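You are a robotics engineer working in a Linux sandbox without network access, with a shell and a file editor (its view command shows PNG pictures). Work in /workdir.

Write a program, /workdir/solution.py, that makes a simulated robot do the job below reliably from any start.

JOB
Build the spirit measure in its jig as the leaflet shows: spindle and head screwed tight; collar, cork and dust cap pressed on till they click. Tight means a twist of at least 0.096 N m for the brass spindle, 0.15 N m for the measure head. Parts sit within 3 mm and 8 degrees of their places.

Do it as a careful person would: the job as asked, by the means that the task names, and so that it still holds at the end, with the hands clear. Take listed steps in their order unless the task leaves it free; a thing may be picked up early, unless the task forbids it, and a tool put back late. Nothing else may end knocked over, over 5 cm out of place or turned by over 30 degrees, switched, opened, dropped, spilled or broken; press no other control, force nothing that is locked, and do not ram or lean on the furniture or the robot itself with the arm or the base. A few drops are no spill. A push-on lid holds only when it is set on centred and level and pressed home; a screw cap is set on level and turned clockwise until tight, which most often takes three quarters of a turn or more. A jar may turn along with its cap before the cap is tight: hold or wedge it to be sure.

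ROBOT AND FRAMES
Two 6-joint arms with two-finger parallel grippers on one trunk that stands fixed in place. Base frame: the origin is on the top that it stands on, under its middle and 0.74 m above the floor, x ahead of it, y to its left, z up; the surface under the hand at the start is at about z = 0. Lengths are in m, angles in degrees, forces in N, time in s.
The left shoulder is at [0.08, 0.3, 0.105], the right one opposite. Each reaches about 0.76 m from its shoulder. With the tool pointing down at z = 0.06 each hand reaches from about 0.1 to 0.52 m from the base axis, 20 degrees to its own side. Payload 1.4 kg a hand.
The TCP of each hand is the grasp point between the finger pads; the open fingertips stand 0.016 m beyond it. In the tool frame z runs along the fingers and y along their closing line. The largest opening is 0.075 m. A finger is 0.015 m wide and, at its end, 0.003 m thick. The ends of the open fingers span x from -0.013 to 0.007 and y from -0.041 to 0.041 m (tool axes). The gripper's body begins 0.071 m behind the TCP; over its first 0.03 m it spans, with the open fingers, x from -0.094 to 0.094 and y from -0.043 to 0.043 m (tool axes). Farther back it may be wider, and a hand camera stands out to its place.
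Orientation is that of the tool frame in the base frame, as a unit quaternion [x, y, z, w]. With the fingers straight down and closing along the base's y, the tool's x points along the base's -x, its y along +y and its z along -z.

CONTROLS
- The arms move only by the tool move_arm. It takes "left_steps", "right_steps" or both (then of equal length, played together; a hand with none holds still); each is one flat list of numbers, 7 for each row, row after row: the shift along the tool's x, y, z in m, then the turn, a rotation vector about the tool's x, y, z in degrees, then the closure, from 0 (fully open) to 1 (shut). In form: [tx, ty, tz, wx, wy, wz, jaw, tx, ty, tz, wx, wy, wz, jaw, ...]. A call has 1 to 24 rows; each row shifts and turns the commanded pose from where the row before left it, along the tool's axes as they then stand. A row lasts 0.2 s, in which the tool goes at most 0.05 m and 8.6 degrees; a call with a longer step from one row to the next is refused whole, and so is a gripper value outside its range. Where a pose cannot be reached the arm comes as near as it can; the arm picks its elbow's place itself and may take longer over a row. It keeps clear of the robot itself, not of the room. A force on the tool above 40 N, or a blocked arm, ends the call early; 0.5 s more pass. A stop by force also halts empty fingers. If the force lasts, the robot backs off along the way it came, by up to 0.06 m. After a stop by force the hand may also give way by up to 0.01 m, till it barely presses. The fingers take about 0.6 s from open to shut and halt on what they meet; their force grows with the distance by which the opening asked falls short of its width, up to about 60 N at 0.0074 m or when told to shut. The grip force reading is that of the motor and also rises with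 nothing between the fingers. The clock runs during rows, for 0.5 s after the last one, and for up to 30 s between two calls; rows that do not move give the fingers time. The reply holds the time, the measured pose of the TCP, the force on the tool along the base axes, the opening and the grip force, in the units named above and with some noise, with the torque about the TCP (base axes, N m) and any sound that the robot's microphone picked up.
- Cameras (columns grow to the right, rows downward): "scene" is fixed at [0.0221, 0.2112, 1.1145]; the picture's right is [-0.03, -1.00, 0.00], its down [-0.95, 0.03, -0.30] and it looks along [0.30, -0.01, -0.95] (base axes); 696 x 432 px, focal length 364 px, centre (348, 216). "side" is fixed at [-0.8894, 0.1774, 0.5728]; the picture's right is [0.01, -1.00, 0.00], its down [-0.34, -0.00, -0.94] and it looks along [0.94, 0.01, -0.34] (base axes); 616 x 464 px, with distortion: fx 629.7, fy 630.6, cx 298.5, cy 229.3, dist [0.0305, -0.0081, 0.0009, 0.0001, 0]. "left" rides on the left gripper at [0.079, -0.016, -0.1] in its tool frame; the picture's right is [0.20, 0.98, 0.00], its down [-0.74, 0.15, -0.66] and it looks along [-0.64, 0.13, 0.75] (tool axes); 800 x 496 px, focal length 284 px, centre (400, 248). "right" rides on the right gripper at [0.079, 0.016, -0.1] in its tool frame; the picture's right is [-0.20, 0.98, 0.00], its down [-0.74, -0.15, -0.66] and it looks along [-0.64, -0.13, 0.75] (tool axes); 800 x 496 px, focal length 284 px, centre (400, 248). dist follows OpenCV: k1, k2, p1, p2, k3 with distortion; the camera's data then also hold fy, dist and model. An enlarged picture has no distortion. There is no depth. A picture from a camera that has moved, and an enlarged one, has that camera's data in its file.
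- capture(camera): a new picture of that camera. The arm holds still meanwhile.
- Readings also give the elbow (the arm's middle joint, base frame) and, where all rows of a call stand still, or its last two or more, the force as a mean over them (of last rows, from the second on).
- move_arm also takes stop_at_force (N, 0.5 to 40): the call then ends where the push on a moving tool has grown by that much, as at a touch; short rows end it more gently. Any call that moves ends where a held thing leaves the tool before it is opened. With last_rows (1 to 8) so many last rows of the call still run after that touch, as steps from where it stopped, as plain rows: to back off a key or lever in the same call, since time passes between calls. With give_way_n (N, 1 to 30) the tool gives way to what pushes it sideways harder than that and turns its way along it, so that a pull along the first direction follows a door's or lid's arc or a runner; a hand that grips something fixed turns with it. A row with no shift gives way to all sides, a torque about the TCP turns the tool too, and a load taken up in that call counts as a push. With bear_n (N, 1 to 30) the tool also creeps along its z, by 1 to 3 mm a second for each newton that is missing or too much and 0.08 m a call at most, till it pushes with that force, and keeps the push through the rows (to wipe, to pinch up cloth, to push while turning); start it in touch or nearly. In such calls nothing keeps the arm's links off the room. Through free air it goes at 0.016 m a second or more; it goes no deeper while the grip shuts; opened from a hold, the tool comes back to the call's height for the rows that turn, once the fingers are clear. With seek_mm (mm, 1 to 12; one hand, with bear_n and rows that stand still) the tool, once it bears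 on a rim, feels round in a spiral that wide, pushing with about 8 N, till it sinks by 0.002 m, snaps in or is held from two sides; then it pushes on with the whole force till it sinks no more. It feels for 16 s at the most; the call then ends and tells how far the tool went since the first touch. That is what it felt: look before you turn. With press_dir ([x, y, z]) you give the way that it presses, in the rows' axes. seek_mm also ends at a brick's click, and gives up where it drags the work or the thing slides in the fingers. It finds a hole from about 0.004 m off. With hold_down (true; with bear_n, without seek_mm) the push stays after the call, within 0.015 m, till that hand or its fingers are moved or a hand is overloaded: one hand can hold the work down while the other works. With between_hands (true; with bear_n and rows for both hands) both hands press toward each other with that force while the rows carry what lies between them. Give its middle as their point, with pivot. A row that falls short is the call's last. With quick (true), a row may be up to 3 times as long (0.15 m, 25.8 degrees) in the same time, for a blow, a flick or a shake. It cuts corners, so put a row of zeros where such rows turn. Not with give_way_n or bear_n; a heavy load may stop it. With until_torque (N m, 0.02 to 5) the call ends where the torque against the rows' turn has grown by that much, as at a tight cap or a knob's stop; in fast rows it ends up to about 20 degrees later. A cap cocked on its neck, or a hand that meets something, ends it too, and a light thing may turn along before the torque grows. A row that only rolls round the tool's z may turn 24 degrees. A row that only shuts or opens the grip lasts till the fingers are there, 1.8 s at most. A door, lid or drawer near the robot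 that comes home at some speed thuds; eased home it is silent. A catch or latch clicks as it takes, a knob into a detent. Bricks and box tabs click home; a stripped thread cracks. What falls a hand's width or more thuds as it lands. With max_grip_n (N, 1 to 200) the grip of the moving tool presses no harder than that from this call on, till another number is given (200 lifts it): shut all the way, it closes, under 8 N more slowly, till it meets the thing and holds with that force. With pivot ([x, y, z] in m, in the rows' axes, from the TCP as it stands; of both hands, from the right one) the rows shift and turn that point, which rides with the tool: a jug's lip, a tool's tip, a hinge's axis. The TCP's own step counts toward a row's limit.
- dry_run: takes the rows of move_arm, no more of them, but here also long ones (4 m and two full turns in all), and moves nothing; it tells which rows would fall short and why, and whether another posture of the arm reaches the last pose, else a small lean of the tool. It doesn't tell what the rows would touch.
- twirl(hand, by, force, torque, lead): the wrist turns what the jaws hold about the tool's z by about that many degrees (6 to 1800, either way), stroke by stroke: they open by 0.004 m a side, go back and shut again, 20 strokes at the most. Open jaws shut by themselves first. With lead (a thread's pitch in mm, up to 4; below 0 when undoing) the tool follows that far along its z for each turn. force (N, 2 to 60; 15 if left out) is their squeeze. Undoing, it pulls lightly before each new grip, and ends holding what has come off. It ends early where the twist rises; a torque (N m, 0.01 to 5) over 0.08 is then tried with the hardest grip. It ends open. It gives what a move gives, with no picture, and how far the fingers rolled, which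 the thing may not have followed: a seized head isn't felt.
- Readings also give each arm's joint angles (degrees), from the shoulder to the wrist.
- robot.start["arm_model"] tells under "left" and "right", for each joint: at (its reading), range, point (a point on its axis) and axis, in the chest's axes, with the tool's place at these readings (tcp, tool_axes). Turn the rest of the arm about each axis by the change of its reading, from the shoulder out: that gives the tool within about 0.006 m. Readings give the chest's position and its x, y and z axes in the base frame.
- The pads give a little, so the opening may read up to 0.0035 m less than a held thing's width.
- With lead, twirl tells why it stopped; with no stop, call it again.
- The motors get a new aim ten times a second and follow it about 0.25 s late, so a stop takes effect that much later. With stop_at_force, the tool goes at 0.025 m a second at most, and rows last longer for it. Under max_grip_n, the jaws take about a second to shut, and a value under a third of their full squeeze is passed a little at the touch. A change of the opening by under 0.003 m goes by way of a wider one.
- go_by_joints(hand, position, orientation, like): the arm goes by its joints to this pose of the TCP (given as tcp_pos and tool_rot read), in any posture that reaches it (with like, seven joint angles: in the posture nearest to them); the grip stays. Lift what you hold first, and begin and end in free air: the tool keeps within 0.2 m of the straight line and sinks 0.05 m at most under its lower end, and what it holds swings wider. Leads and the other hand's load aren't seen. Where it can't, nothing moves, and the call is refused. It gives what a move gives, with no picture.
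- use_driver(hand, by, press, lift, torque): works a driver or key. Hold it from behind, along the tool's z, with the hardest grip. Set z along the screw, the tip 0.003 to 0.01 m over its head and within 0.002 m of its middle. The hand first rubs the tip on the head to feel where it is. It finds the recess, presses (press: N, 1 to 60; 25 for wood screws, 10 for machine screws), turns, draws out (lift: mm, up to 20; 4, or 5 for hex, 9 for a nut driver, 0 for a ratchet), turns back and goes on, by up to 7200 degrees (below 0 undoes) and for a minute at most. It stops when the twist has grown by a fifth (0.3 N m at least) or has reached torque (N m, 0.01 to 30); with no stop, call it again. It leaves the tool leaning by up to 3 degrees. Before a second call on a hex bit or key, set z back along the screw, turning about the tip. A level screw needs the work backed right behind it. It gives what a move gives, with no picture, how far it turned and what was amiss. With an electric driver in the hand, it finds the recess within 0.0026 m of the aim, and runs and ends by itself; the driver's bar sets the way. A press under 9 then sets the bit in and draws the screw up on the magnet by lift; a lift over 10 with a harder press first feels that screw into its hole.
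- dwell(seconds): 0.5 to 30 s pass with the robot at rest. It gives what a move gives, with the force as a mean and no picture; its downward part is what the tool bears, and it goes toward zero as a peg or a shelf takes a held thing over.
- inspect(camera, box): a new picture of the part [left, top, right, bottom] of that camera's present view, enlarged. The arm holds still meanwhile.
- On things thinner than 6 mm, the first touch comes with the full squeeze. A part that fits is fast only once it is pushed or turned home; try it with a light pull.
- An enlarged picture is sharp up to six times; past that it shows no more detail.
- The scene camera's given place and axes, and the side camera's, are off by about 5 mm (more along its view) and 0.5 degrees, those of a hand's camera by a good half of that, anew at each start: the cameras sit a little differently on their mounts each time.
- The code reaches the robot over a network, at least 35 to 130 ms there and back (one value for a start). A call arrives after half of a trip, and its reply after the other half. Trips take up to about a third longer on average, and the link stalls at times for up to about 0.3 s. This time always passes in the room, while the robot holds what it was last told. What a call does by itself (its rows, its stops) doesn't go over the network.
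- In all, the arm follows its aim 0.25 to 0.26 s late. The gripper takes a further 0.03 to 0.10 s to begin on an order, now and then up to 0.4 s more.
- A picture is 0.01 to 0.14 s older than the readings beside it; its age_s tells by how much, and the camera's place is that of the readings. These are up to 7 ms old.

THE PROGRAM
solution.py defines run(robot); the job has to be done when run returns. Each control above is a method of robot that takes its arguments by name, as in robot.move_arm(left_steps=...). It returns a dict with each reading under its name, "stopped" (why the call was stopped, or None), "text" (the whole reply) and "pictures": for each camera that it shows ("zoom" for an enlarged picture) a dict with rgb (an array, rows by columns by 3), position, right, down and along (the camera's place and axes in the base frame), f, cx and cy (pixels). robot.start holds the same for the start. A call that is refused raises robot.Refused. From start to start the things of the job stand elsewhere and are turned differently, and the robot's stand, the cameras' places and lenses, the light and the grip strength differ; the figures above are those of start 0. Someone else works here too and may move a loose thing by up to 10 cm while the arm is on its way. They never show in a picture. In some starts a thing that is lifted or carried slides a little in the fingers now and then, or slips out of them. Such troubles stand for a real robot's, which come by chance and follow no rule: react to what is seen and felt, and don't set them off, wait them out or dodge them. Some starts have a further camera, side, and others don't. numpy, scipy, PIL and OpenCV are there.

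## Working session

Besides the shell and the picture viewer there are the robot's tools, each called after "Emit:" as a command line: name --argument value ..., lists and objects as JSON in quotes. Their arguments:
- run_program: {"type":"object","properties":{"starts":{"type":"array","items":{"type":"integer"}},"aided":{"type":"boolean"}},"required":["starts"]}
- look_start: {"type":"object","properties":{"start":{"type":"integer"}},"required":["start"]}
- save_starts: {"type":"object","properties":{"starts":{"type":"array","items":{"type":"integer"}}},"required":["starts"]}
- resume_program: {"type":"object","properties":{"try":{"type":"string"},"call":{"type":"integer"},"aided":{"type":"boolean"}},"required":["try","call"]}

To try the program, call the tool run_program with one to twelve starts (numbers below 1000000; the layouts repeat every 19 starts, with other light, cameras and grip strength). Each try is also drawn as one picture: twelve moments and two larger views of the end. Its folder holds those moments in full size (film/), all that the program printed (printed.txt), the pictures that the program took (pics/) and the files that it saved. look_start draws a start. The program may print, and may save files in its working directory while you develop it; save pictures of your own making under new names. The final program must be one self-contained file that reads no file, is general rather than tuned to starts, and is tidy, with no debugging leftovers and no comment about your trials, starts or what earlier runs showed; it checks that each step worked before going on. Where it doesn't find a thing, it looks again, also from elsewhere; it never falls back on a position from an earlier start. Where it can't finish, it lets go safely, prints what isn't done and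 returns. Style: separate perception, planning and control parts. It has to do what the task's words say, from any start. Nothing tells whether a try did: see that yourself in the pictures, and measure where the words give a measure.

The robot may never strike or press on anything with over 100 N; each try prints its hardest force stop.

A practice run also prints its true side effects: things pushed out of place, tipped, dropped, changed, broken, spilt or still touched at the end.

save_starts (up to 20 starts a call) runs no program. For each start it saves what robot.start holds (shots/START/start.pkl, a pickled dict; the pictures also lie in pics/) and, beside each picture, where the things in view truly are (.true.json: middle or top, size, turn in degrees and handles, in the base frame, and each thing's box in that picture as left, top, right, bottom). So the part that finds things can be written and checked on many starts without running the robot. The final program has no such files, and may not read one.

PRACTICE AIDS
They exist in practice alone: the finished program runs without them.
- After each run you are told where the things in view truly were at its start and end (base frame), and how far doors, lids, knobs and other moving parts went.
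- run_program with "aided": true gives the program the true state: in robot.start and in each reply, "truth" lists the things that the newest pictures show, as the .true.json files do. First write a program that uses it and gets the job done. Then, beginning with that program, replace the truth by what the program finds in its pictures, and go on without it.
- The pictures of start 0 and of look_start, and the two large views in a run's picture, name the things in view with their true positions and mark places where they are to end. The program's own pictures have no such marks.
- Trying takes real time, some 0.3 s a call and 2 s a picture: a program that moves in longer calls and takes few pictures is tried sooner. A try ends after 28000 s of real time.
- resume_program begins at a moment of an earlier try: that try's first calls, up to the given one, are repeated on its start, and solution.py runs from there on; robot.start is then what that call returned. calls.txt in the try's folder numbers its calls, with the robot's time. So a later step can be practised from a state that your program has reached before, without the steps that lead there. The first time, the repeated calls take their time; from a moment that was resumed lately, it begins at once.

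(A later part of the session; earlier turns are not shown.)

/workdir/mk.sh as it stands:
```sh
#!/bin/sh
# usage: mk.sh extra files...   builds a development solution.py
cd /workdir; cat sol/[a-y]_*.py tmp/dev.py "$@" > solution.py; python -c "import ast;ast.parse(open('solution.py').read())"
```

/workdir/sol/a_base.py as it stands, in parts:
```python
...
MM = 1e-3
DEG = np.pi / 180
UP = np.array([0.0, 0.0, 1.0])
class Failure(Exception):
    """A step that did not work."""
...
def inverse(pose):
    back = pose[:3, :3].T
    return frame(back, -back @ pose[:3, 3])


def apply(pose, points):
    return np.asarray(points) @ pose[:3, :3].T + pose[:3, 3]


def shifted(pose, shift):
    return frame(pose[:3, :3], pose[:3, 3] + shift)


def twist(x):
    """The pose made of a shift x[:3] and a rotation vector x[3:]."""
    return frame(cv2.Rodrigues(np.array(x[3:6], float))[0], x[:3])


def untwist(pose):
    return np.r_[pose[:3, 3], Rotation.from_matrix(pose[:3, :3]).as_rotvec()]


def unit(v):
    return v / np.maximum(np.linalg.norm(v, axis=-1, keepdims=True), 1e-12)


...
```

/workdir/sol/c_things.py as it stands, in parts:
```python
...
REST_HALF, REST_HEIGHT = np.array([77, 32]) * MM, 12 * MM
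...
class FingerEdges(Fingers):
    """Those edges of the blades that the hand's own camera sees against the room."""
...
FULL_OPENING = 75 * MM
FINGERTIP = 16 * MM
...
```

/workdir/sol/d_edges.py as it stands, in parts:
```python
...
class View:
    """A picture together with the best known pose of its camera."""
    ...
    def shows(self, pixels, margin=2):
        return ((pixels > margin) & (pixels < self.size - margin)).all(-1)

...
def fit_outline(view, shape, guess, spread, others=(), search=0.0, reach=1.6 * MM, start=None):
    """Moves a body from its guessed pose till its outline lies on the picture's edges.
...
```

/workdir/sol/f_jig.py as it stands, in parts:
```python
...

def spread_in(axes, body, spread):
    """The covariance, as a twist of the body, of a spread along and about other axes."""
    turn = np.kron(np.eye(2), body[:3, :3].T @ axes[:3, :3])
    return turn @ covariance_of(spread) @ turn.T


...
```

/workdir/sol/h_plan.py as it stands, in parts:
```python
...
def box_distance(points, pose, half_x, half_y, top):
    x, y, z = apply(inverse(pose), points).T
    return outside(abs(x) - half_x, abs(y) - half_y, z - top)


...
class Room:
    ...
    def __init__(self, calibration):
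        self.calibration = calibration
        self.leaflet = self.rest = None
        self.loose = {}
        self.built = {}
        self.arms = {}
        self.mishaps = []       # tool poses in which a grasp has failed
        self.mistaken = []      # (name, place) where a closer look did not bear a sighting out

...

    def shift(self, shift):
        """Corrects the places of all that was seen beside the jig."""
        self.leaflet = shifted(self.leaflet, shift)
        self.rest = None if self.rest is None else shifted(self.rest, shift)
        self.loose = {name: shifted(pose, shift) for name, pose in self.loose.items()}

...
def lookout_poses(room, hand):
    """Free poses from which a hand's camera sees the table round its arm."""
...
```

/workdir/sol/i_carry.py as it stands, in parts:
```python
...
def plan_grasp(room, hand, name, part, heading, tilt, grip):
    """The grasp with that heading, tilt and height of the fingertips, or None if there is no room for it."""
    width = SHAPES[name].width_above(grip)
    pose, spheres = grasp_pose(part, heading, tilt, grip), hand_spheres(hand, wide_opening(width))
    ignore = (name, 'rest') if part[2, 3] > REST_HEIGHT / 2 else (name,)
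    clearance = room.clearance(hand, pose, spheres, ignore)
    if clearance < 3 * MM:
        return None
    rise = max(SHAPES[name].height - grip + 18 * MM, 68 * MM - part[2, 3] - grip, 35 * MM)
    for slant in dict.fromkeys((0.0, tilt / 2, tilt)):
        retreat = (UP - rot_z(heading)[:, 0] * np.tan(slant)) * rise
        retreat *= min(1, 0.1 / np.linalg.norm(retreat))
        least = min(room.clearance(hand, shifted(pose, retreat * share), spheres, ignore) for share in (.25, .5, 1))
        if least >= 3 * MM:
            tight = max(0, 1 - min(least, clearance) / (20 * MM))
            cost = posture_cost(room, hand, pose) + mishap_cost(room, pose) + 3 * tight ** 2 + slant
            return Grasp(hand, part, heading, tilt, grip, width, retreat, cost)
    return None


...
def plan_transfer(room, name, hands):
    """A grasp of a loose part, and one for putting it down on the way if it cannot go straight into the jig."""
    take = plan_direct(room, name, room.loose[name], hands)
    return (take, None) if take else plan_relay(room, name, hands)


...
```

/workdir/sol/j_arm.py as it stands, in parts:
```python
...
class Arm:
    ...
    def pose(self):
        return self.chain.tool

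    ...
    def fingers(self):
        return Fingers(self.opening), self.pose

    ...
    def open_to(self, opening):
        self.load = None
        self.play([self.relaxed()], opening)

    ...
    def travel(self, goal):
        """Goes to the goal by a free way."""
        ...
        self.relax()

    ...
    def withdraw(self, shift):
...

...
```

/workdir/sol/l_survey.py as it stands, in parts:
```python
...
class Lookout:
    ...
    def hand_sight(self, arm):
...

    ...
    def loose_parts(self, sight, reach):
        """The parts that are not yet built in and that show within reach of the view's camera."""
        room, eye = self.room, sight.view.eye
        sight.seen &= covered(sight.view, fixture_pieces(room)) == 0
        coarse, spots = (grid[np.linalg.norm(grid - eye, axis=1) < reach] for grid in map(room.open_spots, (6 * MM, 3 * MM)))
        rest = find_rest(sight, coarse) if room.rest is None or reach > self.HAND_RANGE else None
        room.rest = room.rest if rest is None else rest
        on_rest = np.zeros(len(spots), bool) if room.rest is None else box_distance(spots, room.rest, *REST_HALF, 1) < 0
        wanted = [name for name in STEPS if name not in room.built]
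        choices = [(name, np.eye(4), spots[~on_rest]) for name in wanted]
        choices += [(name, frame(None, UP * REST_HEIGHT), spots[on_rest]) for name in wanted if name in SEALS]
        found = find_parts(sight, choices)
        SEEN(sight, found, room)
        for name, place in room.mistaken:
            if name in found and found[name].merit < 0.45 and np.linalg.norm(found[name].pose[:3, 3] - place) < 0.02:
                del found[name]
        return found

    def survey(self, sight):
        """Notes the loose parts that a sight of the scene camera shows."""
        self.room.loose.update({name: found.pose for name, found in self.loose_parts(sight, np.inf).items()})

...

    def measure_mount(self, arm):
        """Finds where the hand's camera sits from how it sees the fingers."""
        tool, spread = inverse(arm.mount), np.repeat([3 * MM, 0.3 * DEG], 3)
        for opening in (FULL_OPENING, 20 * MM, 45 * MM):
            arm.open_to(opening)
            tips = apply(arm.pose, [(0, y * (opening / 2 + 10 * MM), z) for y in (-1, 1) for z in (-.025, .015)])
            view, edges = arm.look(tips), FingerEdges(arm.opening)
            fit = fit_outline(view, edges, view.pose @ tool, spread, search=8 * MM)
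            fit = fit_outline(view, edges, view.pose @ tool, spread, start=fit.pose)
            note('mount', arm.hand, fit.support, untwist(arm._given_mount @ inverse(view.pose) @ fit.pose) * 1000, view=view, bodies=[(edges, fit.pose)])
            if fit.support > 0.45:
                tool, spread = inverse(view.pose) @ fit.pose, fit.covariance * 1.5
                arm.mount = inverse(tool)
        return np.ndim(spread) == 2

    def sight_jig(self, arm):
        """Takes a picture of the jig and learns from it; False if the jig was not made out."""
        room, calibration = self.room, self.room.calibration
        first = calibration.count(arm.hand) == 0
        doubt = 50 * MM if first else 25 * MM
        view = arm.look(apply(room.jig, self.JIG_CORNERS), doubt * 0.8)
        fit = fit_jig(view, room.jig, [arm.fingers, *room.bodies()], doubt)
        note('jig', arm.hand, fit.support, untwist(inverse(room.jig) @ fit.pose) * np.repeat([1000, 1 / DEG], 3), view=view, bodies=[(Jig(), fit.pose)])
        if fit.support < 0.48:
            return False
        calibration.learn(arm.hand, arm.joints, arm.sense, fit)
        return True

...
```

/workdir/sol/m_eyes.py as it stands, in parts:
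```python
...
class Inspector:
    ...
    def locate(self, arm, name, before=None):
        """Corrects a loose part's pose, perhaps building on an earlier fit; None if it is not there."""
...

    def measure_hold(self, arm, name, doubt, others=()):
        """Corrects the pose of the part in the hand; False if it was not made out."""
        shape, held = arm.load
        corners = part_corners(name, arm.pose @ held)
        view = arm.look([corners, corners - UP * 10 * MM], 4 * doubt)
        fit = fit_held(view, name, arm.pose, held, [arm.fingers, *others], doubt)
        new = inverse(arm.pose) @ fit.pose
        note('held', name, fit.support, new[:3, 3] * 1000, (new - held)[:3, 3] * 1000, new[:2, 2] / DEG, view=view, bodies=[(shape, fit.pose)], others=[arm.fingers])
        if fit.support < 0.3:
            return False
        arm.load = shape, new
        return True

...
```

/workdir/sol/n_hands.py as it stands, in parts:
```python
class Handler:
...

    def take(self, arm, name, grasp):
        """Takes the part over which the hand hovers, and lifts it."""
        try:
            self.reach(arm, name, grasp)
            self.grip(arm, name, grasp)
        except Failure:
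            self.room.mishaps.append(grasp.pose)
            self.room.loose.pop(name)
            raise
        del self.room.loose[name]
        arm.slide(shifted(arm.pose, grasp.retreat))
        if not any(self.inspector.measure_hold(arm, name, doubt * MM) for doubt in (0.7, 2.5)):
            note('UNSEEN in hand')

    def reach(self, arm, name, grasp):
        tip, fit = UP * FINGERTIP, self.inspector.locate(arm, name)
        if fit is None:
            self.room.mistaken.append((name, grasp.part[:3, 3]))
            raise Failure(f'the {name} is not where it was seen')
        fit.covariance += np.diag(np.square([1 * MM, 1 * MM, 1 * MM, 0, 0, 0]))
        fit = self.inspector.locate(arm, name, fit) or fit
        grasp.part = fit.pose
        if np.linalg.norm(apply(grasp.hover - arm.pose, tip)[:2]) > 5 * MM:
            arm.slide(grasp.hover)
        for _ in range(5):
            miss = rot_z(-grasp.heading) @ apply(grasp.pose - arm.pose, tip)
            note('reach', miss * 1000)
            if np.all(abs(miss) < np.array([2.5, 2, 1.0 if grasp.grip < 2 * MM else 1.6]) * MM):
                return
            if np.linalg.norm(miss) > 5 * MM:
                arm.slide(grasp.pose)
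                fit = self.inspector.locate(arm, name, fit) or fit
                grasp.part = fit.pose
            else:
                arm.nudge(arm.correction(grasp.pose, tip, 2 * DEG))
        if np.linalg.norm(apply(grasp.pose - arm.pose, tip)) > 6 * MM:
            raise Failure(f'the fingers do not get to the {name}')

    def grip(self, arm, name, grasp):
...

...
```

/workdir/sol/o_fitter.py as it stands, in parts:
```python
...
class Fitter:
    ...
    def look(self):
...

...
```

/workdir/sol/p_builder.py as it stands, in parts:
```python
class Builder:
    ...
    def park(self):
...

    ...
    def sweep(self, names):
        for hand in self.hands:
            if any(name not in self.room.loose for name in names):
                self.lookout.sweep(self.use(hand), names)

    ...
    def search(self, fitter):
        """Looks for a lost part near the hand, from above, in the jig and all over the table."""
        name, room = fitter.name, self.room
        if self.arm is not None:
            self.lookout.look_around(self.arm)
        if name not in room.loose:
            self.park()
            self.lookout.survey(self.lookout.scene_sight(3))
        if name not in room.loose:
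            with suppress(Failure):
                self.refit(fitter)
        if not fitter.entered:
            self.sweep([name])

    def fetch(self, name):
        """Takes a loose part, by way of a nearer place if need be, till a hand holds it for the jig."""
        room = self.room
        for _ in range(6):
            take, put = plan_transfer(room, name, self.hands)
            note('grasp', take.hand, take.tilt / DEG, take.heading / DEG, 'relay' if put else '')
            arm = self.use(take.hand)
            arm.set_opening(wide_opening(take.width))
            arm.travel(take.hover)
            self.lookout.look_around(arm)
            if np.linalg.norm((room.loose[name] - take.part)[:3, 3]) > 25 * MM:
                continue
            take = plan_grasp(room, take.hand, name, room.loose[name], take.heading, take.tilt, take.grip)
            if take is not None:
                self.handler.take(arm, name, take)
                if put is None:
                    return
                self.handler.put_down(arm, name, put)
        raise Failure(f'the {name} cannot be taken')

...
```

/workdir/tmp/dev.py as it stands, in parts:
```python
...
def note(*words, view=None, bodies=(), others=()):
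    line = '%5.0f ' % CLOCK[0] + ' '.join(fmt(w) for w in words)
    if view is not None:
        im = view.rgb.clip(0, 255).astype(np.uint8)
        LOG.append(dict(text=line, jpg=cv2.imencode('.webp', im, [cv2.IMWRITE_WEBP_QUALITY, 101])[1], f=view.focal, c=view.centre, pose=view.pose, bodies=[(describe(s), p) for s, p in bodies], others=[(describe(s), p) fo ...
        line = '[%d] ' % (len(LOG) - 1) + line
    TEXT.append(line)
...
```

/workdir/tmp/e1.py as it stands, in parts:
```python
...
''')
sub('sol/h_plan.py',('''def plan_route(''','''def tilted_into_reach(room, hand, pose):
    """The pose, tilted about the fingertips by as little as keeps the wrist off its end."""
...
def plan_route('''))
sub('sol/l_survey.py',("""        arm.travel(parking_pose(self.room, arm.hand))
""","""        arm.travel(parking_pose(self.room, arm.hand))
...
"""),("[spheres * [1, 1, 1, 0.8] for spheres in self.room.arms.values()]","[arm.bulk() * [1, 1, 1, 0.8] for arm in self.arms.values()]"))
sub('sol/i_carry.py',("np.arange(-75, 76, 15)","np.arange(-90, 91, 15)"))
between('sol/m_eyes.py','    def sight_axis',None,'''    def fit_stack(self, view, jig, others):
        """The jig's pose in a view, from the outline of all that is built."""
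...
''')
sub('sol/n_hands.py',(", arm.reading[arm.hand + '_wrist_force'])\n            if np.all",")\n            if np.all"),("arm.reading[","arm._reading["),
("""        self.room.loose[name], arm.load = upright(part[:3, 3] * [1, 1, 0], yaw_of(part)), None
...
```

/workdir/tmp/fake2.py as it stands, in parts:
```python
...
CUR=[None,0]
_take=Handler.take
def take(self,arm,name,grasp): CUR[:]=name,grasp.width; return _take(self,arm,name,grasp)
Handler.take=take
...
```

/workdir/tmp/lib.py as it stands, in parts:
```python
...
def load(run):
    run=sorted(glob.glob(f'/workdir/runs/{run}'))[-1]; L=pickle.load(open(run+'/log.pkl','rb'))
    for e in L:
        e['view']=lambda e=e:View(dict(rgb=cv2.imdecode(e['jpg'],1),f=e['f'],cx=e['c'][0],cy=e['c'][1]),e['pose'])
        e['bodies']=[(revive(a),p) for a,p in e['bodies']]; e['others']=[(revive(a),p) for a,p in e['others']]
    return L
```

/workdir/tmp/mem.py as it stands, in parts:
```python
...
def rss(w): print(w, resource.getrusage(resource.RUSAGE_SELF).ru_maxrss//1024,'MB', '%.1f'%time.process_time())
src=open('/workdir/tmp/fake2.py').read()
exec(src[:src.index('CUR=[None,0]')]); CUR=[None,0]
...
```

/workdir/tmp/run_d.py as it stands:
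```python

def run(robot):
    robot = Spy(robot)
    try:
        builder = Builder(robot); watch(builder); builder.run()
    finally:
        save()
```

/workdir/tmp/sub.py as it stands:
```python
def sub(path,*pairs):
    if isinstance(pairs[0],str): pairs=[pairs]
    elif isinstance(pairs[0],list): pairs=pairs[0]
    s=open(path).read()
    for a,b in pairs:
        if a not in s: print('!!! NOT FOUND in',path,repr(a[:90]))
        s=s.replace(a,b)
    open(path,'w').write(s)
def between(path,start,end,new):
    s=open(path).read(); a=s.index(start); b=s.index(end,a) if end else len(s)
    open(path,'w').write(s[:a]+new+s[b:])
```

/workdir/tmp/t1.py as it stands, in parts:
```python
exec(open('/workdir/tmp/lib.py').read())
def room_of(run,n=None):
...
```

```bash
cd /workdir; cat > tmp/t2.py <<'E'
exec(open('/workdir/tmp/lib.py').read())
import re,os
def fit_fingers(view, opening, tool, spread):
    edges=FingerEdges(opening); sight=unit(tool[:3,3]-view.eye)
    fits=[fit_outline(view, edges, tool, spread, search=10*MM, start=shifted(tool, sight*farther)) for farther in np.array([0,-4,4,-8,8])*MM]
    return fit_outline(view, edges, tool, spread, start=max(fits,key=lambda f:f.support).pose)
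for run in sorted(glob.glob('/workdir/runs/0[12]*_start*')):
    if not os.path.exists(run+'/log.pkl'): continue
    L=pickle.load(open(run+'/log.pkl','rb')); M=[e for e in L if ' mount ' in e['text']]
    if not M or int(run.split('/')[-1][:3])<16: continue
    for k in range(0,len(M)-2,3):
        tri=M[k:k+3]; V=[View(dict(rgb=cv2.imdecode(e['jpg'],1),f=e['f'],cx=e['c'][0],cy=e['c'][1]),e['pose']) for e in tri]
        x=np.array([float(v) for v in re.search(r'\[(.*)\]',tri[0]['text']).group(1).split()])/1000
        given=inverse(V[0].pose)@tri[0]['bodies'][0][1]@inverse(twist(x))
        out=[]
        for v,e in zip(V,tri):
            f=fit_fingers(v,e['bodies'][0][0][1],v.pose@given,np.repeat([3*MM,.3*DEG],3))
            out.append((f.support,untwist(inverse(given)@inverse(v.pose)@f.pose)*1000))
        old=[float(e['text'].split()[3]) for e in tri]
        if min(old)<.7 or min(o[0] for o in out)<.7 or np.ptp([o[1][:3] for o in out],axis=0).max()>.8: print(run[-11:],old,[round(o[0],2) for o in out],*[o[1][:3] for o in out])
E
python tmp/t2.py
```

```text
019_start16 [0.89, 0.8, 0.87] [np.float64(0.89), np.float64(0.89), np.float64(0.88)] [ 2.57  1.8  -0.17] [1.85 1.54 1.41] [ 2.85  1.78 -0.47]
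019_start30 [0.87, 0.72, 0.65] [np.float64(0.87), np.float64(0.8), np.float64(0.86)] [ 2.34  0.66 -3.22] [ 1.38  0.33 -1.42] [ 1.6   0.44 -2.03]
019_start30 [0.88, 0.79, 0.86] [np.float64(0.88), np.float64(0.86), np.float64(0.88)] [ 1.49 -1.03  1.76] [ 0.85 -0.82  3.1 ] [ 1.34 -0.95  2.01]
020_start38 [0.89, 0.73, 0.87] [np.float64(0.89), np.float64(0.86), np.float64(0.9)] [0.58 2.9  3.46] [-0.57  2.62  5.75] [0.48 2.87 3.66]
020_start40 [0.51, 0.14, 0.41] [np.float64(0.88), np.float64(0.77), np.float64(0.9)] [-3.82 -0.59  4.66] [-4.23 -0.49  5.43] [-4.08 -0.49  5.21]
020_start40 [0.91, 0.76, 0.91] [np.float64(0.91), np.float64(0.8), np.float64(0.9)] [ 3.17  0.76 -3.4 ] [ 2.39  0.49 -1.7 ] [ 3.19  0.73 -3.38]
020_start43 [0.85, 0.78, 0.85] [np.float64(0.85), np.float64(0.82), np.float64(0.87)] [-0.06 -0.29  0.22] [-0.41 -0.18  1.21] [-0.23 -0.26  0.6 ]
020_start43 [0.58, 0.02, 0.09] [np.float64(0.87), np.float64(0.74), np.float64(0.89)] [ 7.47 -0.07 -4.49] [ 5.25 -1.08 -0.11] [ 7.5  -0.14 -4.54]
020_start45 [0.88, 0.74, 0.88] [np.float64(0.88), np.float64(0.82), np.float64(0.92)] [-5.2  -1.14  1.29] [-6.1  -0.93  2.92] [-5.33 -1.09  1.61]
020_start48 [0.91, 0.8, 0.9] [np.float64(0.91), np.float64(0.87), np.float64(0.91)] [ 2.84  2.61 -2.8 ] [ 2.62  2.44 -1.99] [ 2.92  2.57 -2.91]
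020_start49 [0.81, 0.78, 0.75] [np.float64(0.81), np.float64(0.81), np.float64(0.83)] [ 3.16  1.71 -2.42] [ 2.28  1.39 -0.44] [ 2.71  1.5  -1.53]
020_start49 [0.9, 0.75, 0.9] [np.float64(0.9), np.float64(0.75), np.float64(0.87)] [-1.38  5.1   3.76] [-1.67  5.15  4.16] [-1.04  5.    3.22]
020_start50 [0.84, 0.69, 0.68] [np.float64(0.84), np.float64(0.76), np.float64(0.89)] [ 2.18 -0.01  0.2 ] [1.3  0.2  1.52] [1.41 0.2  1.53]
```

```bash
cd /workdir; cat > tmp/edit.py <<'E'
exec(open('/workdir/tmp/sub.py').read())
sub('sol/f_jig.py',[('''def spread_in(axes''','''def fit_fingers(view, opening, tool, spread):
    """The tool's pose from the outline of its fingers. Both fit at once only from about the right distance."""
    edges, sight = FingerEdges(opening), unit(tool[:3, 3] - view.eye)
    fits = [fit_outline(view, edges, tool, spread, search=10 * MM, start=shifted(tool, sight * farther))
            for farther in np.array([0, -4, 4, -8, 8]) * MM]
    return fit_outline(view, edges, tool, spread, start=max(fits, key=lambda fit: fit.support).pose)


def spread_in(axes''')])
between('sol/l_survey.py',"    def measure_mount(self, arm):","    def sight_jig",'''    def measure_mount(self, arm):
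        """Finds where the hand's camera sits from how it sees the fingers; False unless three views agree."""
        tool, spread = inverse(arm.mount), np.repeat([3.5 * MM, 0.3 * DEG], 3)
        for opening in (FULL_OPENING, 20 * MM, 45 * MM):
            arm.open_to(opening)
            tips = apply(arm.pose, [(0, y * (opening / 2 + 10 * MM), z) for y in (-1, 1) for z in (-.025, .015)])
            view = arm.look(tips)
            fit = fit_fingers(view, arm.opening, view.pose @ tool, spread)
            note('mount', arm.hand, fit.support, untwist(arm._given_mount @ inverse(view.pose) @ fit.pose) * 1000, view=view, bodies=[(FingerEdges(arm.opening), fit.pose)])
            if fit.support < 0.55:
                return False
            tool, spread = inverse(view.pose) @ fit.pose, fit.covariance * 1.5
        arm.mount = inverse(tool)
        return True

''')
between('sol/l_survey.py',"    def survey(self, sight):","    def measure_mount",'''    def note_parts(self, sight, reach):
        """Notes the parts that a sight shows. Someone may have moved them a little way."""
        room = self.room
        for name, found in self.loose_parts(sight, reach).items():
            place = found.pose[:3, 3]
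            old = room.loose.get(name, found.pose)[:3, 3]
            moved, trust = np.linalg.norm(place - old), room.trust.get(name, 1.0) * (name in room.loose)
            steep = unit(sight.view.eye - place)[2] > 0.6
            if moved < 0.035:
                better = found.merit > trust or (found.merit > 0.25 and steep)
            else:
                better = found.merit > trust + 0.1 or (found.merit > 0.38 and moved < 0.13 and sight.shows(old))
            if better:
                room.loose[name] = found.pose
                room.trust[name] = max(found.merit, trust * (moved < 0.035))

    def survey(self, sight):
        self.note_parts(sight, np.inf)

    def look_around(self, arm):
        self.note_parts(self.hand_sight(arm), self.HAND_RANGE)

    def sweep(self, arm, names):
        """Looks from one pose after another till the parts are found."""
        for pose in lookout_poses(self.room, arm.hand):
            if all(self.room.knows(name) for name in names):
                return
            with suppress(Failure):
                arm.travel(pose)
            self.look_around(arm)

''')
sub('sol/h_plan.py',[("        self.built = {}\n","        self.trust = {}         # the merit of the sightings on which the loose parts' poses rest\n        self.built = {}\n"),
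('''    def shift(self, shift):''','''    def knows(self, name):
        return name in self.loose and self.trust.get(name, 1.0) > 0.26

    def on_rest(self, points):
        return box_distance(points, self.rest, *REST_HALF, 1) < 0 if self.rest is not None else points[..., 2] > 1

    def shift(self, shift):''')])
sub('sol/l_survey.py',[("        on_rest = np.zeros(len(spots), bool) if room.rest is None else box_distance(spots, room.rest, *REST_HALF, 1) < 0\n","        on_rest = room.on_rest(spots)\n")])
sub('sol/i_carry.py',[("if part[2, 3] > REST_HEIGHT / 2 else","if room.on_rest(part[:3, 3]) else")])
between('sol/n_hands.py',"    def take(self, arm, name, grasp):","        if np.linalg.norm(apply(grasp.hover",'''    def take(self, arm, name, grasp, fit):
        """Takes the part over which the hand hovers, and lifts it."""
        try:
            self.reach(arm, name, grasp, fit)
            self.grip(arm, name, grasp)
        except Failure:
            self.room.mishaps.append(grasp.pose)
            self.room.loose.pop(name)
            raise
        del self.room.loose[name]
        arm.withdraw(grasp.retreat)
        if not any(self.inspector.measure_hold(arm, name, doubt * MM) for doubt in (0.7, 2.5)):
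            note('UNSEEN in hand')

    def reach(self, arm, name, grasp, fit):
        tip = UP * FINGERTIP
''')
sub('sol/m_eyes.py',[('''    def measure_hold(self''','''    def pinpoint(self, arm, name):
        """Makes sure of the loose part over which the hand hovers, with a wide and a close view."""
        room, fit = self.room, self.locate(arm, name)
        if fit is None:
            room.mistaken.append((name, room.loose.pop(name)[:3, 3]))
            raise Failure(f'the {name} is not where it was seen')
        fit.covariance += np.diag(np.square([1 * MM, 1 * MM, 1 * MM, 0, 0, 0]))
        return self.locate(arm, name, fit) or fit

    def measure_hold(self''')])
sub('sol/p_builder.py',[("if any(name not in self.room.loose for name in names):","if not all(self.room.knows(name) for name in names):"),
("""            take, put = plan_transfer(room, name, self.hands)
""","""            try:
                take, put = plan_transfer(room, name, self.hands)
            except Failure:
                del room.loose[name]
                raise
"""),
("""            take = plan_grasp(room, take.hand, name, room.loose[name], take.heading, take.tilt, take.grip)
            if take is not None:
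                self.handler.take(arm, name, take)
""","""            fit = self.inspector.pinpoint(arm, name)
            take = plan_grasp(room, take.hand, name, fit.pose, take.heading, take.tilt, take.grip)
            if take is not None:
                self.handler.take(arm, name, take, fit)
"""),
("""        if name not in room.loose:
            self.park()""","""        if not room.knows(name):
            self.park()"""),
("""        if name not in room.loose:
            with suppress""","""        if not room.knows(name):
            with suppress"""),
])
sub('tmp/fake2.py',[("def take(self,arm,name,grasp): CUR[:]=name,grasp.width; return _take(self,arm,name,grasp)","def take(self,arm,name,grasp,fit): CUR[:]=name,grasp.width; return _take(self,arm,name,grasp,fit)")])
sub('tmp/dev.py',[("im = view.rgb.clip(0, 255).astype(np.uint8)","im = np.ascontiguousarray(view.rgb).clip(0, 255).astype(np.uint8)")])
E
python tmp/edit.py; ./mk.sh tmp/run_d.py; sed -n 1,45p sol/n_hands.py; for n in 0 3 10; do python tmp/fake2.py $n | tail -4; done
```

```text
class Handler:
    """Takes parts from the table and puts them down."""
    GRIP = 20

    def __init__(self, room, inspector):
        self.room, self.inspector = room, inspector

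    def take(self, arm, name, grasp, fit):
        """Takes the part over which the hand hovers, and lifts it."""
        try:
            self.reach(arm, name, grasp, fit)
            self.grip(arm, name, grasp)
        except Failure:
            self.room.mishaps.append(grasp.pose)
            self.room.loose.pop(name)
            raise
        del self.room.loose[name]
        arm.withdraw(grasp.retreat)
        if not any(self.inspector.measure_hold(arm, name, doubt * MM) for doubt in (0.7, 2.5)):
            note('UNSEEN in hand')

    def reach(self, arm, name, grasp, fit):
        tip = UP * FINGERTIP
        if np.linalg.norm(apply(grasp.hover - arm.pose, tip)[:2]) > 5 * MM:
            arm.slide(grasp.hover)
        for _ in range(5):
            miss = rot_z(-grasp.heading) @ apply(grasp.pose - arm.pose, tip)
            note('reach', miss * 1000)
            if np.all(abs(miss) < np.array([2.5, 2, 1.0 if grasp.grip < 2 * MM else 1.6]) * MM):
                return
            if np.linalg.norm(miss) > 5 * MM:
                arm.slide(grasp.pose)
                fit = self.inspector.locate(arm, name, fit) or fit
                grasp.part = fit.pose
            else:
                arm.nudge(arm.correction(grasp.pose, tip, 2 * DEG))
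        if np.linalg.norm(apply(grasp.pose - arm.pose, tip)) > 6 * MM:
            raise Failure(f'the fingers do not get to the {name}')

    def grip(self, arm, name, grasp):
        held = centred(inverse(arm.pose) @ grasp.part, name)
        arm.shut(self.GRIP)
        note('shut', name, arm.opening * 1000, arm._reading[arm.hand + '_finger_force'])
  123 grasp left 40.00 11.09 relay
  180 grasp left 46.00 18.49 relay
  516 grasp left 40.00 -3.95 relay 13.98185133934021 [814.6000000000366]
done 0 11
The spirit measure is built.
  169 grasp left 0.00 15.64 relay
  508 grasp left 0.00 -16.28 relay 19.3113694190979 [825.0000000000385]
done 3 11
roam 0.02 4 0.1 s ['return spring', np.float64(0.0188)]
The spirit measure is built.
  109 grasp left 0.00 -6.86 relay 15.304425477981567 [773.4000000000303]
done 10 11
```

```bash
cd /workdir; cat > tmp/edit.py <<'E'
exec(open('/workdir/tmp/sub.py').read())
sub('sol/p_builder.py',[("""        if not room.knows(name):
            with suppress""","""        if name not in room.loose:
            with suppress""")])
E
python tmp/edit.py; ./mk.sh tmp/run_d.py
```

```text
(no output)
```

Emit:
run_program --starts '[38,41,43,48,39,44,46,51,52,53]' --aided true

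```text
start 38: the program ran to its end; ended at 1025 s after 663 calls; force stops 0; side effects: none; picture: runs/021_start38/film.png
truly, at the start (base frame, m): push bar middle [0.258, 0.138, 0.025], turned 127.0 degrees; return spring middle [0.662, 0.418, 0.009], turned -123.0 degrees; chrome housing middle [0.685, 0.509, 0.011], turned -85.0 degrees; red seal middle [0.6, 0.23, 0.015], turned -158.0 degrees; sight tube middle [0.458, 0.133, 0.017], turned -101.0 degrees; green seal middle [0.668, 0.258, 0.015], turned -158.0 degrees; brass spindle middle [0.488, 0.256, 0.027], turned -70.0 degrees; measure head middle [0.355, 0.004, 0.031], turned 41.0 degrees; copper collar middle [0.077, 0.127, 0.006], turned -121.0 degrees; tapered cork middle [0.519, 0.07, 0.014], turned 14.0 degrees; dust cap middle [0.202, -0.006, 0.007], turned -87.0 degrees; seal rest middle [0.634, 0.244, 0.006], turned -158.0 degrees; leaflet middle [0.684, 0.025, 0.133], turned -138.0 degrees
truly, at the end (base frame, m): push bar middle [0.4, 0.167, 0.045], turned -136.0 degrees; return spring middle [0.399, 0.166, 0.043], turned -156.0 degrees; chrome housing middle [0.399, 0.166, 0.062], turned -126.0 degrees; red seal middle [0.399, 0.166, 0.062], turned 179.0 degrees; sight tube middle [0.399, 0.166, 0.081], turned -100.0 degrees; green seal middle [0.4, 0.167, 0.101], turned -175.0 degrees; brass spindle middle [0.4, 0.167, 0.087], turned -12.0 degrees; measure head middle [0.4, 0.167, 0.136], turned 120.0 degrees; copper collar middle [0.4, 0.167, 0.124], turned -98.0 degrees; tapered cork middle [0.4, 0.167, 0.144], turned 2.0 degrees; dust cap middle [0.4, 0.167, 0.165], turned -44.0 degrees
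green seal: the green seal is not where it was seen; trying again
The spirit measure is built.

start 41: the program ran to its end; ended at 1172 s after 743 calls; force stops 0; side effects: none; picture: runs/021_start41/film.png
truly, at the start (base frame, m): push bar middle [0.2, -0.169, 0.025], turned 100.0 degrees; return spring middle [0.403, 0.036, 0.009], turned 44.0 degrees; chrome housing middle [0.383, -0.037, 0.011], turned 95.0 degrees; red seal middle [0.331, 0.157, 0.015], turned -73.0 degrees; sight tube middle [0.277, -0.28, 0.017], turned 88.0 degrees; green seal middle [0.31, 0.227, 0.015], turned -73.0 degrees; brass spindle middle [0.172, 0.237, 0.027], turned 5.0 degrees; measure head middle [0.425, -0.241, 0.031], turned -164.0 degrees; copper collar middle [0.298, -0.539, 0.006], turned -168.0 degrees; tapered cork middle [0.501, -0.422, 0.014], turned -99.0 degrees; dust cap middle [0.351, -0.299, 0.007], turned -13.0 degrees; seal rest middle [0.321, 0.192, 0.006], turned -73.0 degrees; leaflet middle [0.629, -0.102, 0.133], turned -96.0 degrees
truly, at the end (base frame, m): push bar middle [0.315, -0.15, 0.045], turned 90.0 degrees; return spring middle [0.316, -0.15, 0.043], turned 13.0 degrees; chrome housing middle [0.315, -0.15, 0.062], turned 86.0 degrees; red seal middle [0.315, -0.15, 0.062], turned -103.0 degrees; sight tube middle [0.315, -0.149, 0.081], turned 113.0 degrees; green seal middle [0.316, -0.149, 0.101], turned -165.0 degrees; brass spindle middle [0.315, -0.15, 0.087], turned 1.0 degrees; measure head middle [0.315, -0.15, 0.136], turned -44.0 degrees; copper collar middle [0.315, -0.15, 0.124], turned -90.0 degrees; tapered cork middle [0.315, -0.15, 0.144], turned -48.0 degrees; dust cap middle [0.315,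 -0.15, 0.165], turned 18.0 degrees; seal rest middle [0.321, 0.192, 0.006], turned -73.0 degrees
The spirit measure is built.

start 43: the program ran to its end; ended at 841 s after 598 calls; force stops 0; side effects: none; picture: runs/021_start43/film.png
truly, at the start (base frame, m): push bar middle [0.339, -0.031, 0.025], turned 100.0 degrees; return spring middle [0.379, 0.149, 0.009], turned 15.0 degrees; chrome housing middle [0.4, -0.194, 0.011], turned -2.0 degrees; red seal middle [0.23, -0.118, 0.015], turned -55.0 degrees; sight tube middle [0.224, -0.361, 0.017], turned -9.0 degrees; green seal middle [0.188, -0.057, 0.015], turned -55.0 degrees; brass spindle middle [0.188, -0.21, 0.027], turned 108.0 degrees; measure head middle [0.368, -0.328, 0.031], turned 47.0 degrees; copper collar middle [0.293, -0.354, 0.006], turned -111.0 degrees; tapered cork middle [0.104, -0.2, 0.014], turned 84.0 degrees; dust cap middle [0.329, -0.588, 0.007], turned -27.0 degrees; leaflet middle [0.558, -0.25, 0.133], turned -84.0 degrees; seal rest middle [0.209, -0.088, 0.006], turned -55.0 degrees
truly, at the end (base frame, m): push bar middle [0.265, -0.25, 0.045], turned 90.0 degrees; return spring middle [0.265, -0.25, 0.043], turned -60.0 degrees; chrome housing middle [0.266, -0.25, 0.062], turned -21.0 degrees; red seal middle [0.266, -0.251, 0.062], turned -90.0 degrees; sight tube middle [0.265, -0.251, 0.081], turned 59.0 degrees; green seal middle [0.266, -0.25, 0.101], turned -106.0 degrees; brass spindle middle [0.265, -0.25, 0.087], turned -154.0 degrees; measure head middle [0.265, -0.25, 0.136], turned 142.0 degrees; copper collar middle [0.265, -0.25, 0.124], turned -63.0 degrees; tapered cork middle [0.104, -0.2, 0.014], turned 84.0 degrees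; dust cap middle [0.329, -0.588, 0.007], turned -27.0 degrees; seal rest middle [0.21, -0.088, 0.006], turned -56.0 degrees
chrome housing: the chrome housing is not where it was seen; trying again
tapered cork: no hand can bring the tapered cork to the jig; trying again
tapered cork: no hand can bring the tapered cork to the jig; trying again
tapered cork: no hand can bring the tapered cork to the jig; trying again
tapered cork: no hand can bring the tapered cork to the jig; trying again
tapered cork: no hand can bring the tapered cork to the jig; trying again
tapered cork: no hand can bring the tapered cork to the jig; trying again
Stopping: the tapered cork could not be fitted.
Not fitted: tapered cork, dust cap.

start 48: the program ran to its end; ended at 1100 s after 711 calls; force stops 0; side effects: none; picture: runs/021_start48/film.png
truly, at the start (base frame, m): push bar middle [0.218, -0.357, 0.025], turned -73.0 degrees; return spring middle [0.404, 0.162, 0.009], turned -85.0 degrees; chrome housing middle [0.21, 0.226, 0.011], turned -29.0 degrees; red seal middle [0.346, 0.093, 0.015], turned -88.0 degrees; sight tube middle [0.464, -0.295, 0.017], turned 138.0 degrees; green seal middle [0.343, 0.167, 0.015], turned -88.0 degrees; brass spindle middle [0.401, -0.033, 0.027], turned -157.0 degrees; measure head middle [0.147, -0.149, 0.031], turned 172.0 degrees; copper collar middle [0.352, -0.261, 0.006], turned 18.0 degrees; tapered cork middle [0.386, -0.406, 0.014], turned 23.0 degrees; dust cap middle [0.242, -0.234, 0.007], turned 70.0 degrees; seal rest middle [0.345, 0.13, 0.006], turned -88.0 degrees; leaflet middle [0.625, -0.06, 0.133], turned -89.0 degrees
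truly, at the end (base frame, m): push bar middle [0.315, -0.15, 0.045], turned -90.0 degrees; return spring middle [0.315, -0.15, 0.043], turned -105.0 degrees; chrome housing middle [0.314, -0.149, 0.062], turned -124.0 degrees; red seal middle [0.314, -0.15, 0.062], turned -103.0 degrees; sight tube middle [0.314, -0.149, 0.081], turned 168.0 degrees; green seal middle [0.315, -0.149, 0.101], turned -171.0 degrees; brass spindle middle [0.315, -0.15, 0.087], turned -76.0 degrees; measure head middle [0.315, -0.15, 0.136], turned -110.0 degrees; copper collar middle [0.315, -0.15, 0.124], turned 12.0 degrees; tapered cork middle [0.315, -0.15, 0.144], turned 73.0 degrees; dust cap middle [0.315, -0.15, 0.165], turned 108.0 degrees
measure head: the right hand lost its part; trying again
The spirit measure is built.

start 39: the program ran to its end; ended at 1084 s after 632 calls; force stops 0; side effects: none; picture: runs/021_start39/film.png
truly, at the start (base frame, m): push bar middle [0.231, -0.237, 0.025], turned -164.0 degrees; return spring middle [0.312, -0.096, 0.009], turned -126.0 degrees; chrome housing middle [0.018, -0.11, 0.011], turned 126.0 degrees; red seal middle [0.174, -0.118, 0.015], turned -49.0 degrees; sight tube middle [0.435, -0.152, 0.017], turned -29.0 degrees; green seal middle [0.126, -0.062, 0.015], turned -49.0 degrees; brass spindle middle [0.259, -0.32, 0.027], turned -30.0 degrees; measure head middle [0.525, -0.161, 0.031], turned -56.0 degrees; copper collar middle [0.511, -0.337, 0.006], turned -67.0 degrees; tapered cork middle [0.26, -0.148, 0.014], turned 105.0 degrees; dust cap middle [0.295, -0.288, 0.007], turned 56.0 degrees; leaflet middle [0.6, -0.015, 0.133], turned -43.0 degrees; seal rest middle [0.15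, -0.09, 0.006], turned -49.0 degrees
truly, at the end (base frame, m): push bar middle [0.364, -0.202, 0.045], turned 135.0 degrees; return spring middle [0.364, -0.201, 0.043], turned -148.0 degrees; chrome housing middle [0.364, -0.202, 0.062], turned 73.0 degrees; red seal middle [0.364, -0.201, 0.062], turned -119.0 degrees; sight tube middle [0.364, -0.202, 0.081], turned -19.0 degrees; green seal middle [0.364, -0.202, 0.101], turned -104.0 degrees; brass spindle middle [0.364, -0.202, 0.087], turned 83.0 degrees; measure head middle [0.364, -0.202, 0.136], turned 36.0 degrees; copper collar middle [0.364, -0.202, 0.124], turned -42.0 degrees; tapered cork middle [0.364, -0.202, 0.144], turned 87.0 degrees; dust cap middle [0.364, -0.202, 0.165], turned 88.0 degrees; seal rest middle [0.147, -0.09, 0.006], turned -49.0 degrees
copper collar: the fingers missed the copper collar; trying again
The spirit measure is built.

start 44: the program ran to its end; ended at 974 s after 610 calls; force stops 0; side effects: none; picture: runs/021_start44/film.png
truly, at the start (base frame, m): push bar middle [0.256, -0.131, 0.025], turned 154.0 degrees; return spring middle [0.159, -0.153, 0.009], turned -31.0 degrees; chrome housing middle [0.016, 0.139, 0.011], turned -156.0 degrees; red seal middle [0.351, 0.068, 0.015], turned -16.0 degrees; sight tube middle [0.45, -0.083, 0.017], turned -147.0 degrees; green seal middle [0.28, 0.089, 0.015], turned -16.0 degrees; brass spindle middle [0.294, -0.084, 0.027], turned 4.0 degrees; measure head middle [0.574, -0.308, 0.031], turned -14.0 degrees; copper collar middle [0.234, -0.214, 0.006], turned 53.0 degrees; tapered cork middle [0.392, -0.02, 0.014], turned -169.0 degrees; dust cap middle [0.512, -0.116, 0.007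], turned -23.0 degrees; seal rest middle [0.316, 0.078, 0.006], turned -16.0 degrees; leaflet middle [0.676, -0.049, 0.133], turned -37.0 degrees
truly, at the end (base frame, m): push bar middle [0.4, -0.166, 0.045], turned 135.0 degrees; return spring middle [0.399, -0.167, 0.043], turned -33.0 degrees; chrome housing middle [0.399, -0.166, 0.062], turned 177.0 degrees; red seal middle [0.399, -0.166, 0.062], turned -47.0 degrees; sight tube middle [0.399, -0.166, 0.081], turned -171.0 degrees; green seal middle [0.399, -0.166, 0.101], turned -56.0 degrees; brass spindle middle [0.4, -0.166, 0.087], turned 72.0 degrees; measure head middle [0.4, -0.166, 0.136], turned 84.0 degrees; copper collar middle [0.4, -0.166, 0.124], turned 78.0 degrees; tapered cork middle [0.4, -0.166, 0.144], turned -172.0 degrees; dust cap middle [0.4, -0.166, 0.165], turned -69.0 degrees
The spirit measure is built.

start 46: the program ran to its end; ended at 1078 s after 650 calls; force stops 0; side effects: none; picture: runs/021_start46/film.png
truly, at the start (base frame, m): push bar middle [0.411, 0.01, 0.025], turned 139.0 degrees; return spring middle [0.434, -0.114, 0.009], turned 131.0 degrees; chrome housing middle [0.251, 0.225, 0.011], turned 67.0 degrees; red seal middle [0.399, 0.128, 0.015], turned -92.0 degrees; sight tube middle [0.187, -0.12, 0.017], turned 14.0 degrees; green seal middle [0.401, 0.202, 0.015], turned -92.0 degrees; brass spindle middle [0.19, 0.205, 0.027], turned 38.0 degrees; measure head middle [0.234, -0.456, 0.031], turned 140.0 degrees; copper collar middle [0.423, -0.327, 0.006], turned -104.0 degrees; tapered cork middle [0.293, -0.374, 0.014], turned -109.0 degrees; dust cap middle [0.319, -0.293, 0.007], turned 119.0 degrees; seal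 rest middle [0.4, 0.165, 0.006], turned -92.0 degrees; leaflet middle [0.604, -0.114, 0.133], turned -88.0 degrees
truly, at the end (base frame, m): push bar middle [0.315, -0.15, 0.045], turned 90.0 degrees; return spring middle [0.315, -0.151, 0.043], turned 135.0 degrees; chrome housing middle [0.315, -0.151, 0.062], turned 12.0 degrees; red seal middle [0.315, -0.15, 0.062], turned 173.0 degrees; sight tube middle [0.314, -0.151, 0.081], turned -11.0 degrees; green seal middle [0.315, -0.15, 0.101], turned 164.0 degrees; brass spindle middle [0.315, -0.15, 0.087], turned 83.0 degrees; measure head middle [0.315, -0.15, 0.136], turned -74.0 degrees; copper collar middle [0.315, -0.15, 0.124], turned -72.0 degrees; tapered cork middle [0.315, -0.15, 0.144], turned -62.0 degrees; dust cap middle [0.315, -0.15, 0.165], turned 148.0 degrees; seal rest middle [0.4, 0.166, 0.006], turned -92.0 degrees
The spirit measure is built.

start 51: the program ran to its end; ended at 952 s after 605 calls; force stops 0; side effects: none; picture: runs/021_start51/film.png
truly, at the start (base frame, m): push bar middle [0.244, -0.285, 0.025], turned -122.0 degrees; return spring middle [0.155, -0.127, 0.009], turned 85.0 degrees; chrome housing middle [0.406, 0.29, 0.011], turned 128.0 degrees; red seal middle [0.404, 0.034, 0.015], turned -87.0 degrees; sight tube middle [0.134, -0.029, 0.017], turned -5.0 degrees; green seal middle [0.401, 0.108, 0.015], turned -87.0 degrees; brass spindle middle [0.414, -0.19, 0.027], turned 172.0 degrees; measure head middle [0.262, -0.404, 0.031], turned 43.0 degrees; copper collar middle [0.393, -0.374, 0.006], turned -120.0 degrees; tapered cork middle [0.424, -0.284, 0.014], turned -25.0 degrees; dust cap middle [0.159, -0.21, 0.007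], turned -159.0 degrees; seal rest middle [0.403, 0.071, 0.006], turned -87.0 degrees; leaflet middle [0.603, -0.136, 0.133], turned -101.0 degrees
truly, at the end (base frame, m): push bar middle [0.315, -0.15, 0.045], turned -90.0 degrees; return spring middle [0.315, -0.151, 0.043], turned 71.0 degrees; chrome housing middle [0.315, -0.151, 0.062], turned 38.0 degrees; red seal middle [0.314, -0.15, 0.062], turned -105.0 degrees; sight tube middle [0.315, -0.152, 0.081], turned -49.0 degrees; green seal middle [0.315, -0.15, 0.101], turned -107.0 degrees; brass spindle middle [0.315, -0.15, 0.087], turned -86.0 degrees; measure head middle [0.315, -0.15, 0.136], turned 180.0 degrees; copper collar middle [0.315, -0.15, 0.124], turned -76.0 degrees; tapered cork middle [0.315, -0.15, 0.144], turned 4.0 degrees; dust cap middle [0.315, -0.15, 0.165], turned -140.0 degrees
The spirit measure is built.

start 52: the program ran to its end; ended at 1044 s after 683 calls; force stops 0; side effects: none; picture: runs/021_start52/film.png
truly, at the start (base frame, m): push bar middle [0.381, 0.331, 0.025], turned -78.0 degrees; return spring middle [0.551, 0.405, 0.009], turned -54.0 degrees; chrome housing middle [0.503, 0.219, 0.011], turned -19.0 degrees; red seal middle [0.6, 0.28, 0.015], turned -133.0 degrees; sight tube middle [0.329, 0.08, 0.017], turned 50.0 degrees; green seal middle [0.651, 0.335, 0.015], turned -133.0 degrees; brass spindle middle [0.731, 0.406, 0.027], turned -70.0 degrees; measure head middle [0.297, 0.279, 0.031], turned -12.0 degrees; copper collar middle [0.12, 0.182, 0.006], turned 156.0 degrees; tapered cork middle [0.277, -0.02, 0.014], turned 49.0 degrees; dust cap middle [0.19, 0.044, 0.007], turned -66.0 degrees; seal rest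 middle [0.626, 0.308, 0.006], turned -133.0 degrees; leaflet middle [0.635, 0.069, 0.133], turned -129.0 degrees
truly, at the end (base frame, m): push bar middle [0.399, 0.166, 0.045], turned -135.0 degrees; return spring middle [0.399, 0.166, 0.043], turned -91.0 degrees; chrome housing middle [0.399, 0.166, 0.062], turned -48.0 degrees; red seal middle [0.399, 0.166, 0.062], turned -157.0 degrees; sight tube middle [0.399, 0.166, 0.081], turned 36.0 degrees; green seal middle [0.399, 0.166, 0.101], turned -141.0 degrees; brass spindle middle [0.399, 0.166, 0.087], turned -9.0 degrees; measure head middle [0.399, 0.166, 0.136], turned -11.0 degrees; copper collar middle [0.399, 0.166, 0.124], turned 164.0 degrees; tapered cork middle [0.399, 0.166, 0.144], turned 83.0 degrees; dust cap middle [0.399, 0.166, 0.165], turned -28.0 degrees
green seal: the fingers missed the green seal; trying again
The spirit measure is built.

start 53: the program ran to its end; ended at 894 s after 529 calls; force stops 0; side effects: none; picture: runs/021_start53/film.png
truly, at the start (base frame, m): push bar middle [0.443, -0.086, 0.025], turned 146.0 degrees; return spring middle [0.357, -0.087, 0.009], turned -10.0 degrees; chrome housing middle [0.03, 0.145, 0.011], turned 26.0 degrees; red seal middle [0.213, -0.031, 0.015], turned 3.0 degrees; sight tube middle [0.428, 0.115, 0.017], turned 63.0 degrees; green seal middle [0.139, -0.036, 0.015], turned 3.0 degrees; brass spindle middle [0.361, -0.138, 0.027], turned -177.0 degrees; measure head middle [0.78, -0.159, 0.031], turned -75.0 degrees; copper collar middle [0.67, -0.024, 0.006], turned 163.0 degrees; tapered cork middle [0.342, 0.095, 0.014], turned 19.0 degrees; dust cap middle [0.654, 0.107, 0.007], turned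 -53.0 degrees; leaflet middle [0.542, 0.308, 0.133], turned -12.0 degrees; seal rest middle [0.176, -0.033, 0.006], turned 3.0 degrees
truly, at the end (base frame, m): push bar middle [0.449, 0.015, 0.045], turned 179.0 degrees; return spring middle [0.45, 0.015, 0.043], turned 22.0 degrees; chrome housing middle [0.45, 0.014, 0.063], turned -20.0 degrees; red seal middle [0.45, 0.015, 0.062], turned 41.0 degrees; sight tube middle [0.428, 0.115, 0.017], turned 63.0 degrees; green seal middle [0.139, -0.037, 0.015], turned 4.0 degrees; brass spindle middle [0.449, 0.015, 0.087], turned -113.0 degrees; measure head middle [0.78, -0.159, 0.031], turned -75.0 degrees; copper collar middle [0.67, -0.024, 0.006], turned 163.0 degrees; tapered cork middle [0.342, 0.095, 0.014], turned 19.0 degrees; dust cap middle [0.654, 0.107, 0.007], turned -53.0 degrees; seal rest middle [0.175, -0.034, 0.006], turned 4.0 degrees; leaflet middle [0.542, 0.308, 0.133], turned -12.0 degrees
sight tube: no hand can bring the sight tube to the jig; trying again
sight tube: no hand can bring the sight tube to the jig; trying again
sight tube: no hand can bring the sight tube to the jig; trying again
sight tube: no hand can bring the sight tube to the jig; trying again
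sight tube: no hand can bring the sight tube to the jig; trying again
sight tube: no hand can bring the sight tube to the jig; trying again
Stopping: the sight tube could not be fitted.
Not fitted: sight tube, green seal, measure head, copper collar, tapered cork, dust cap.
```

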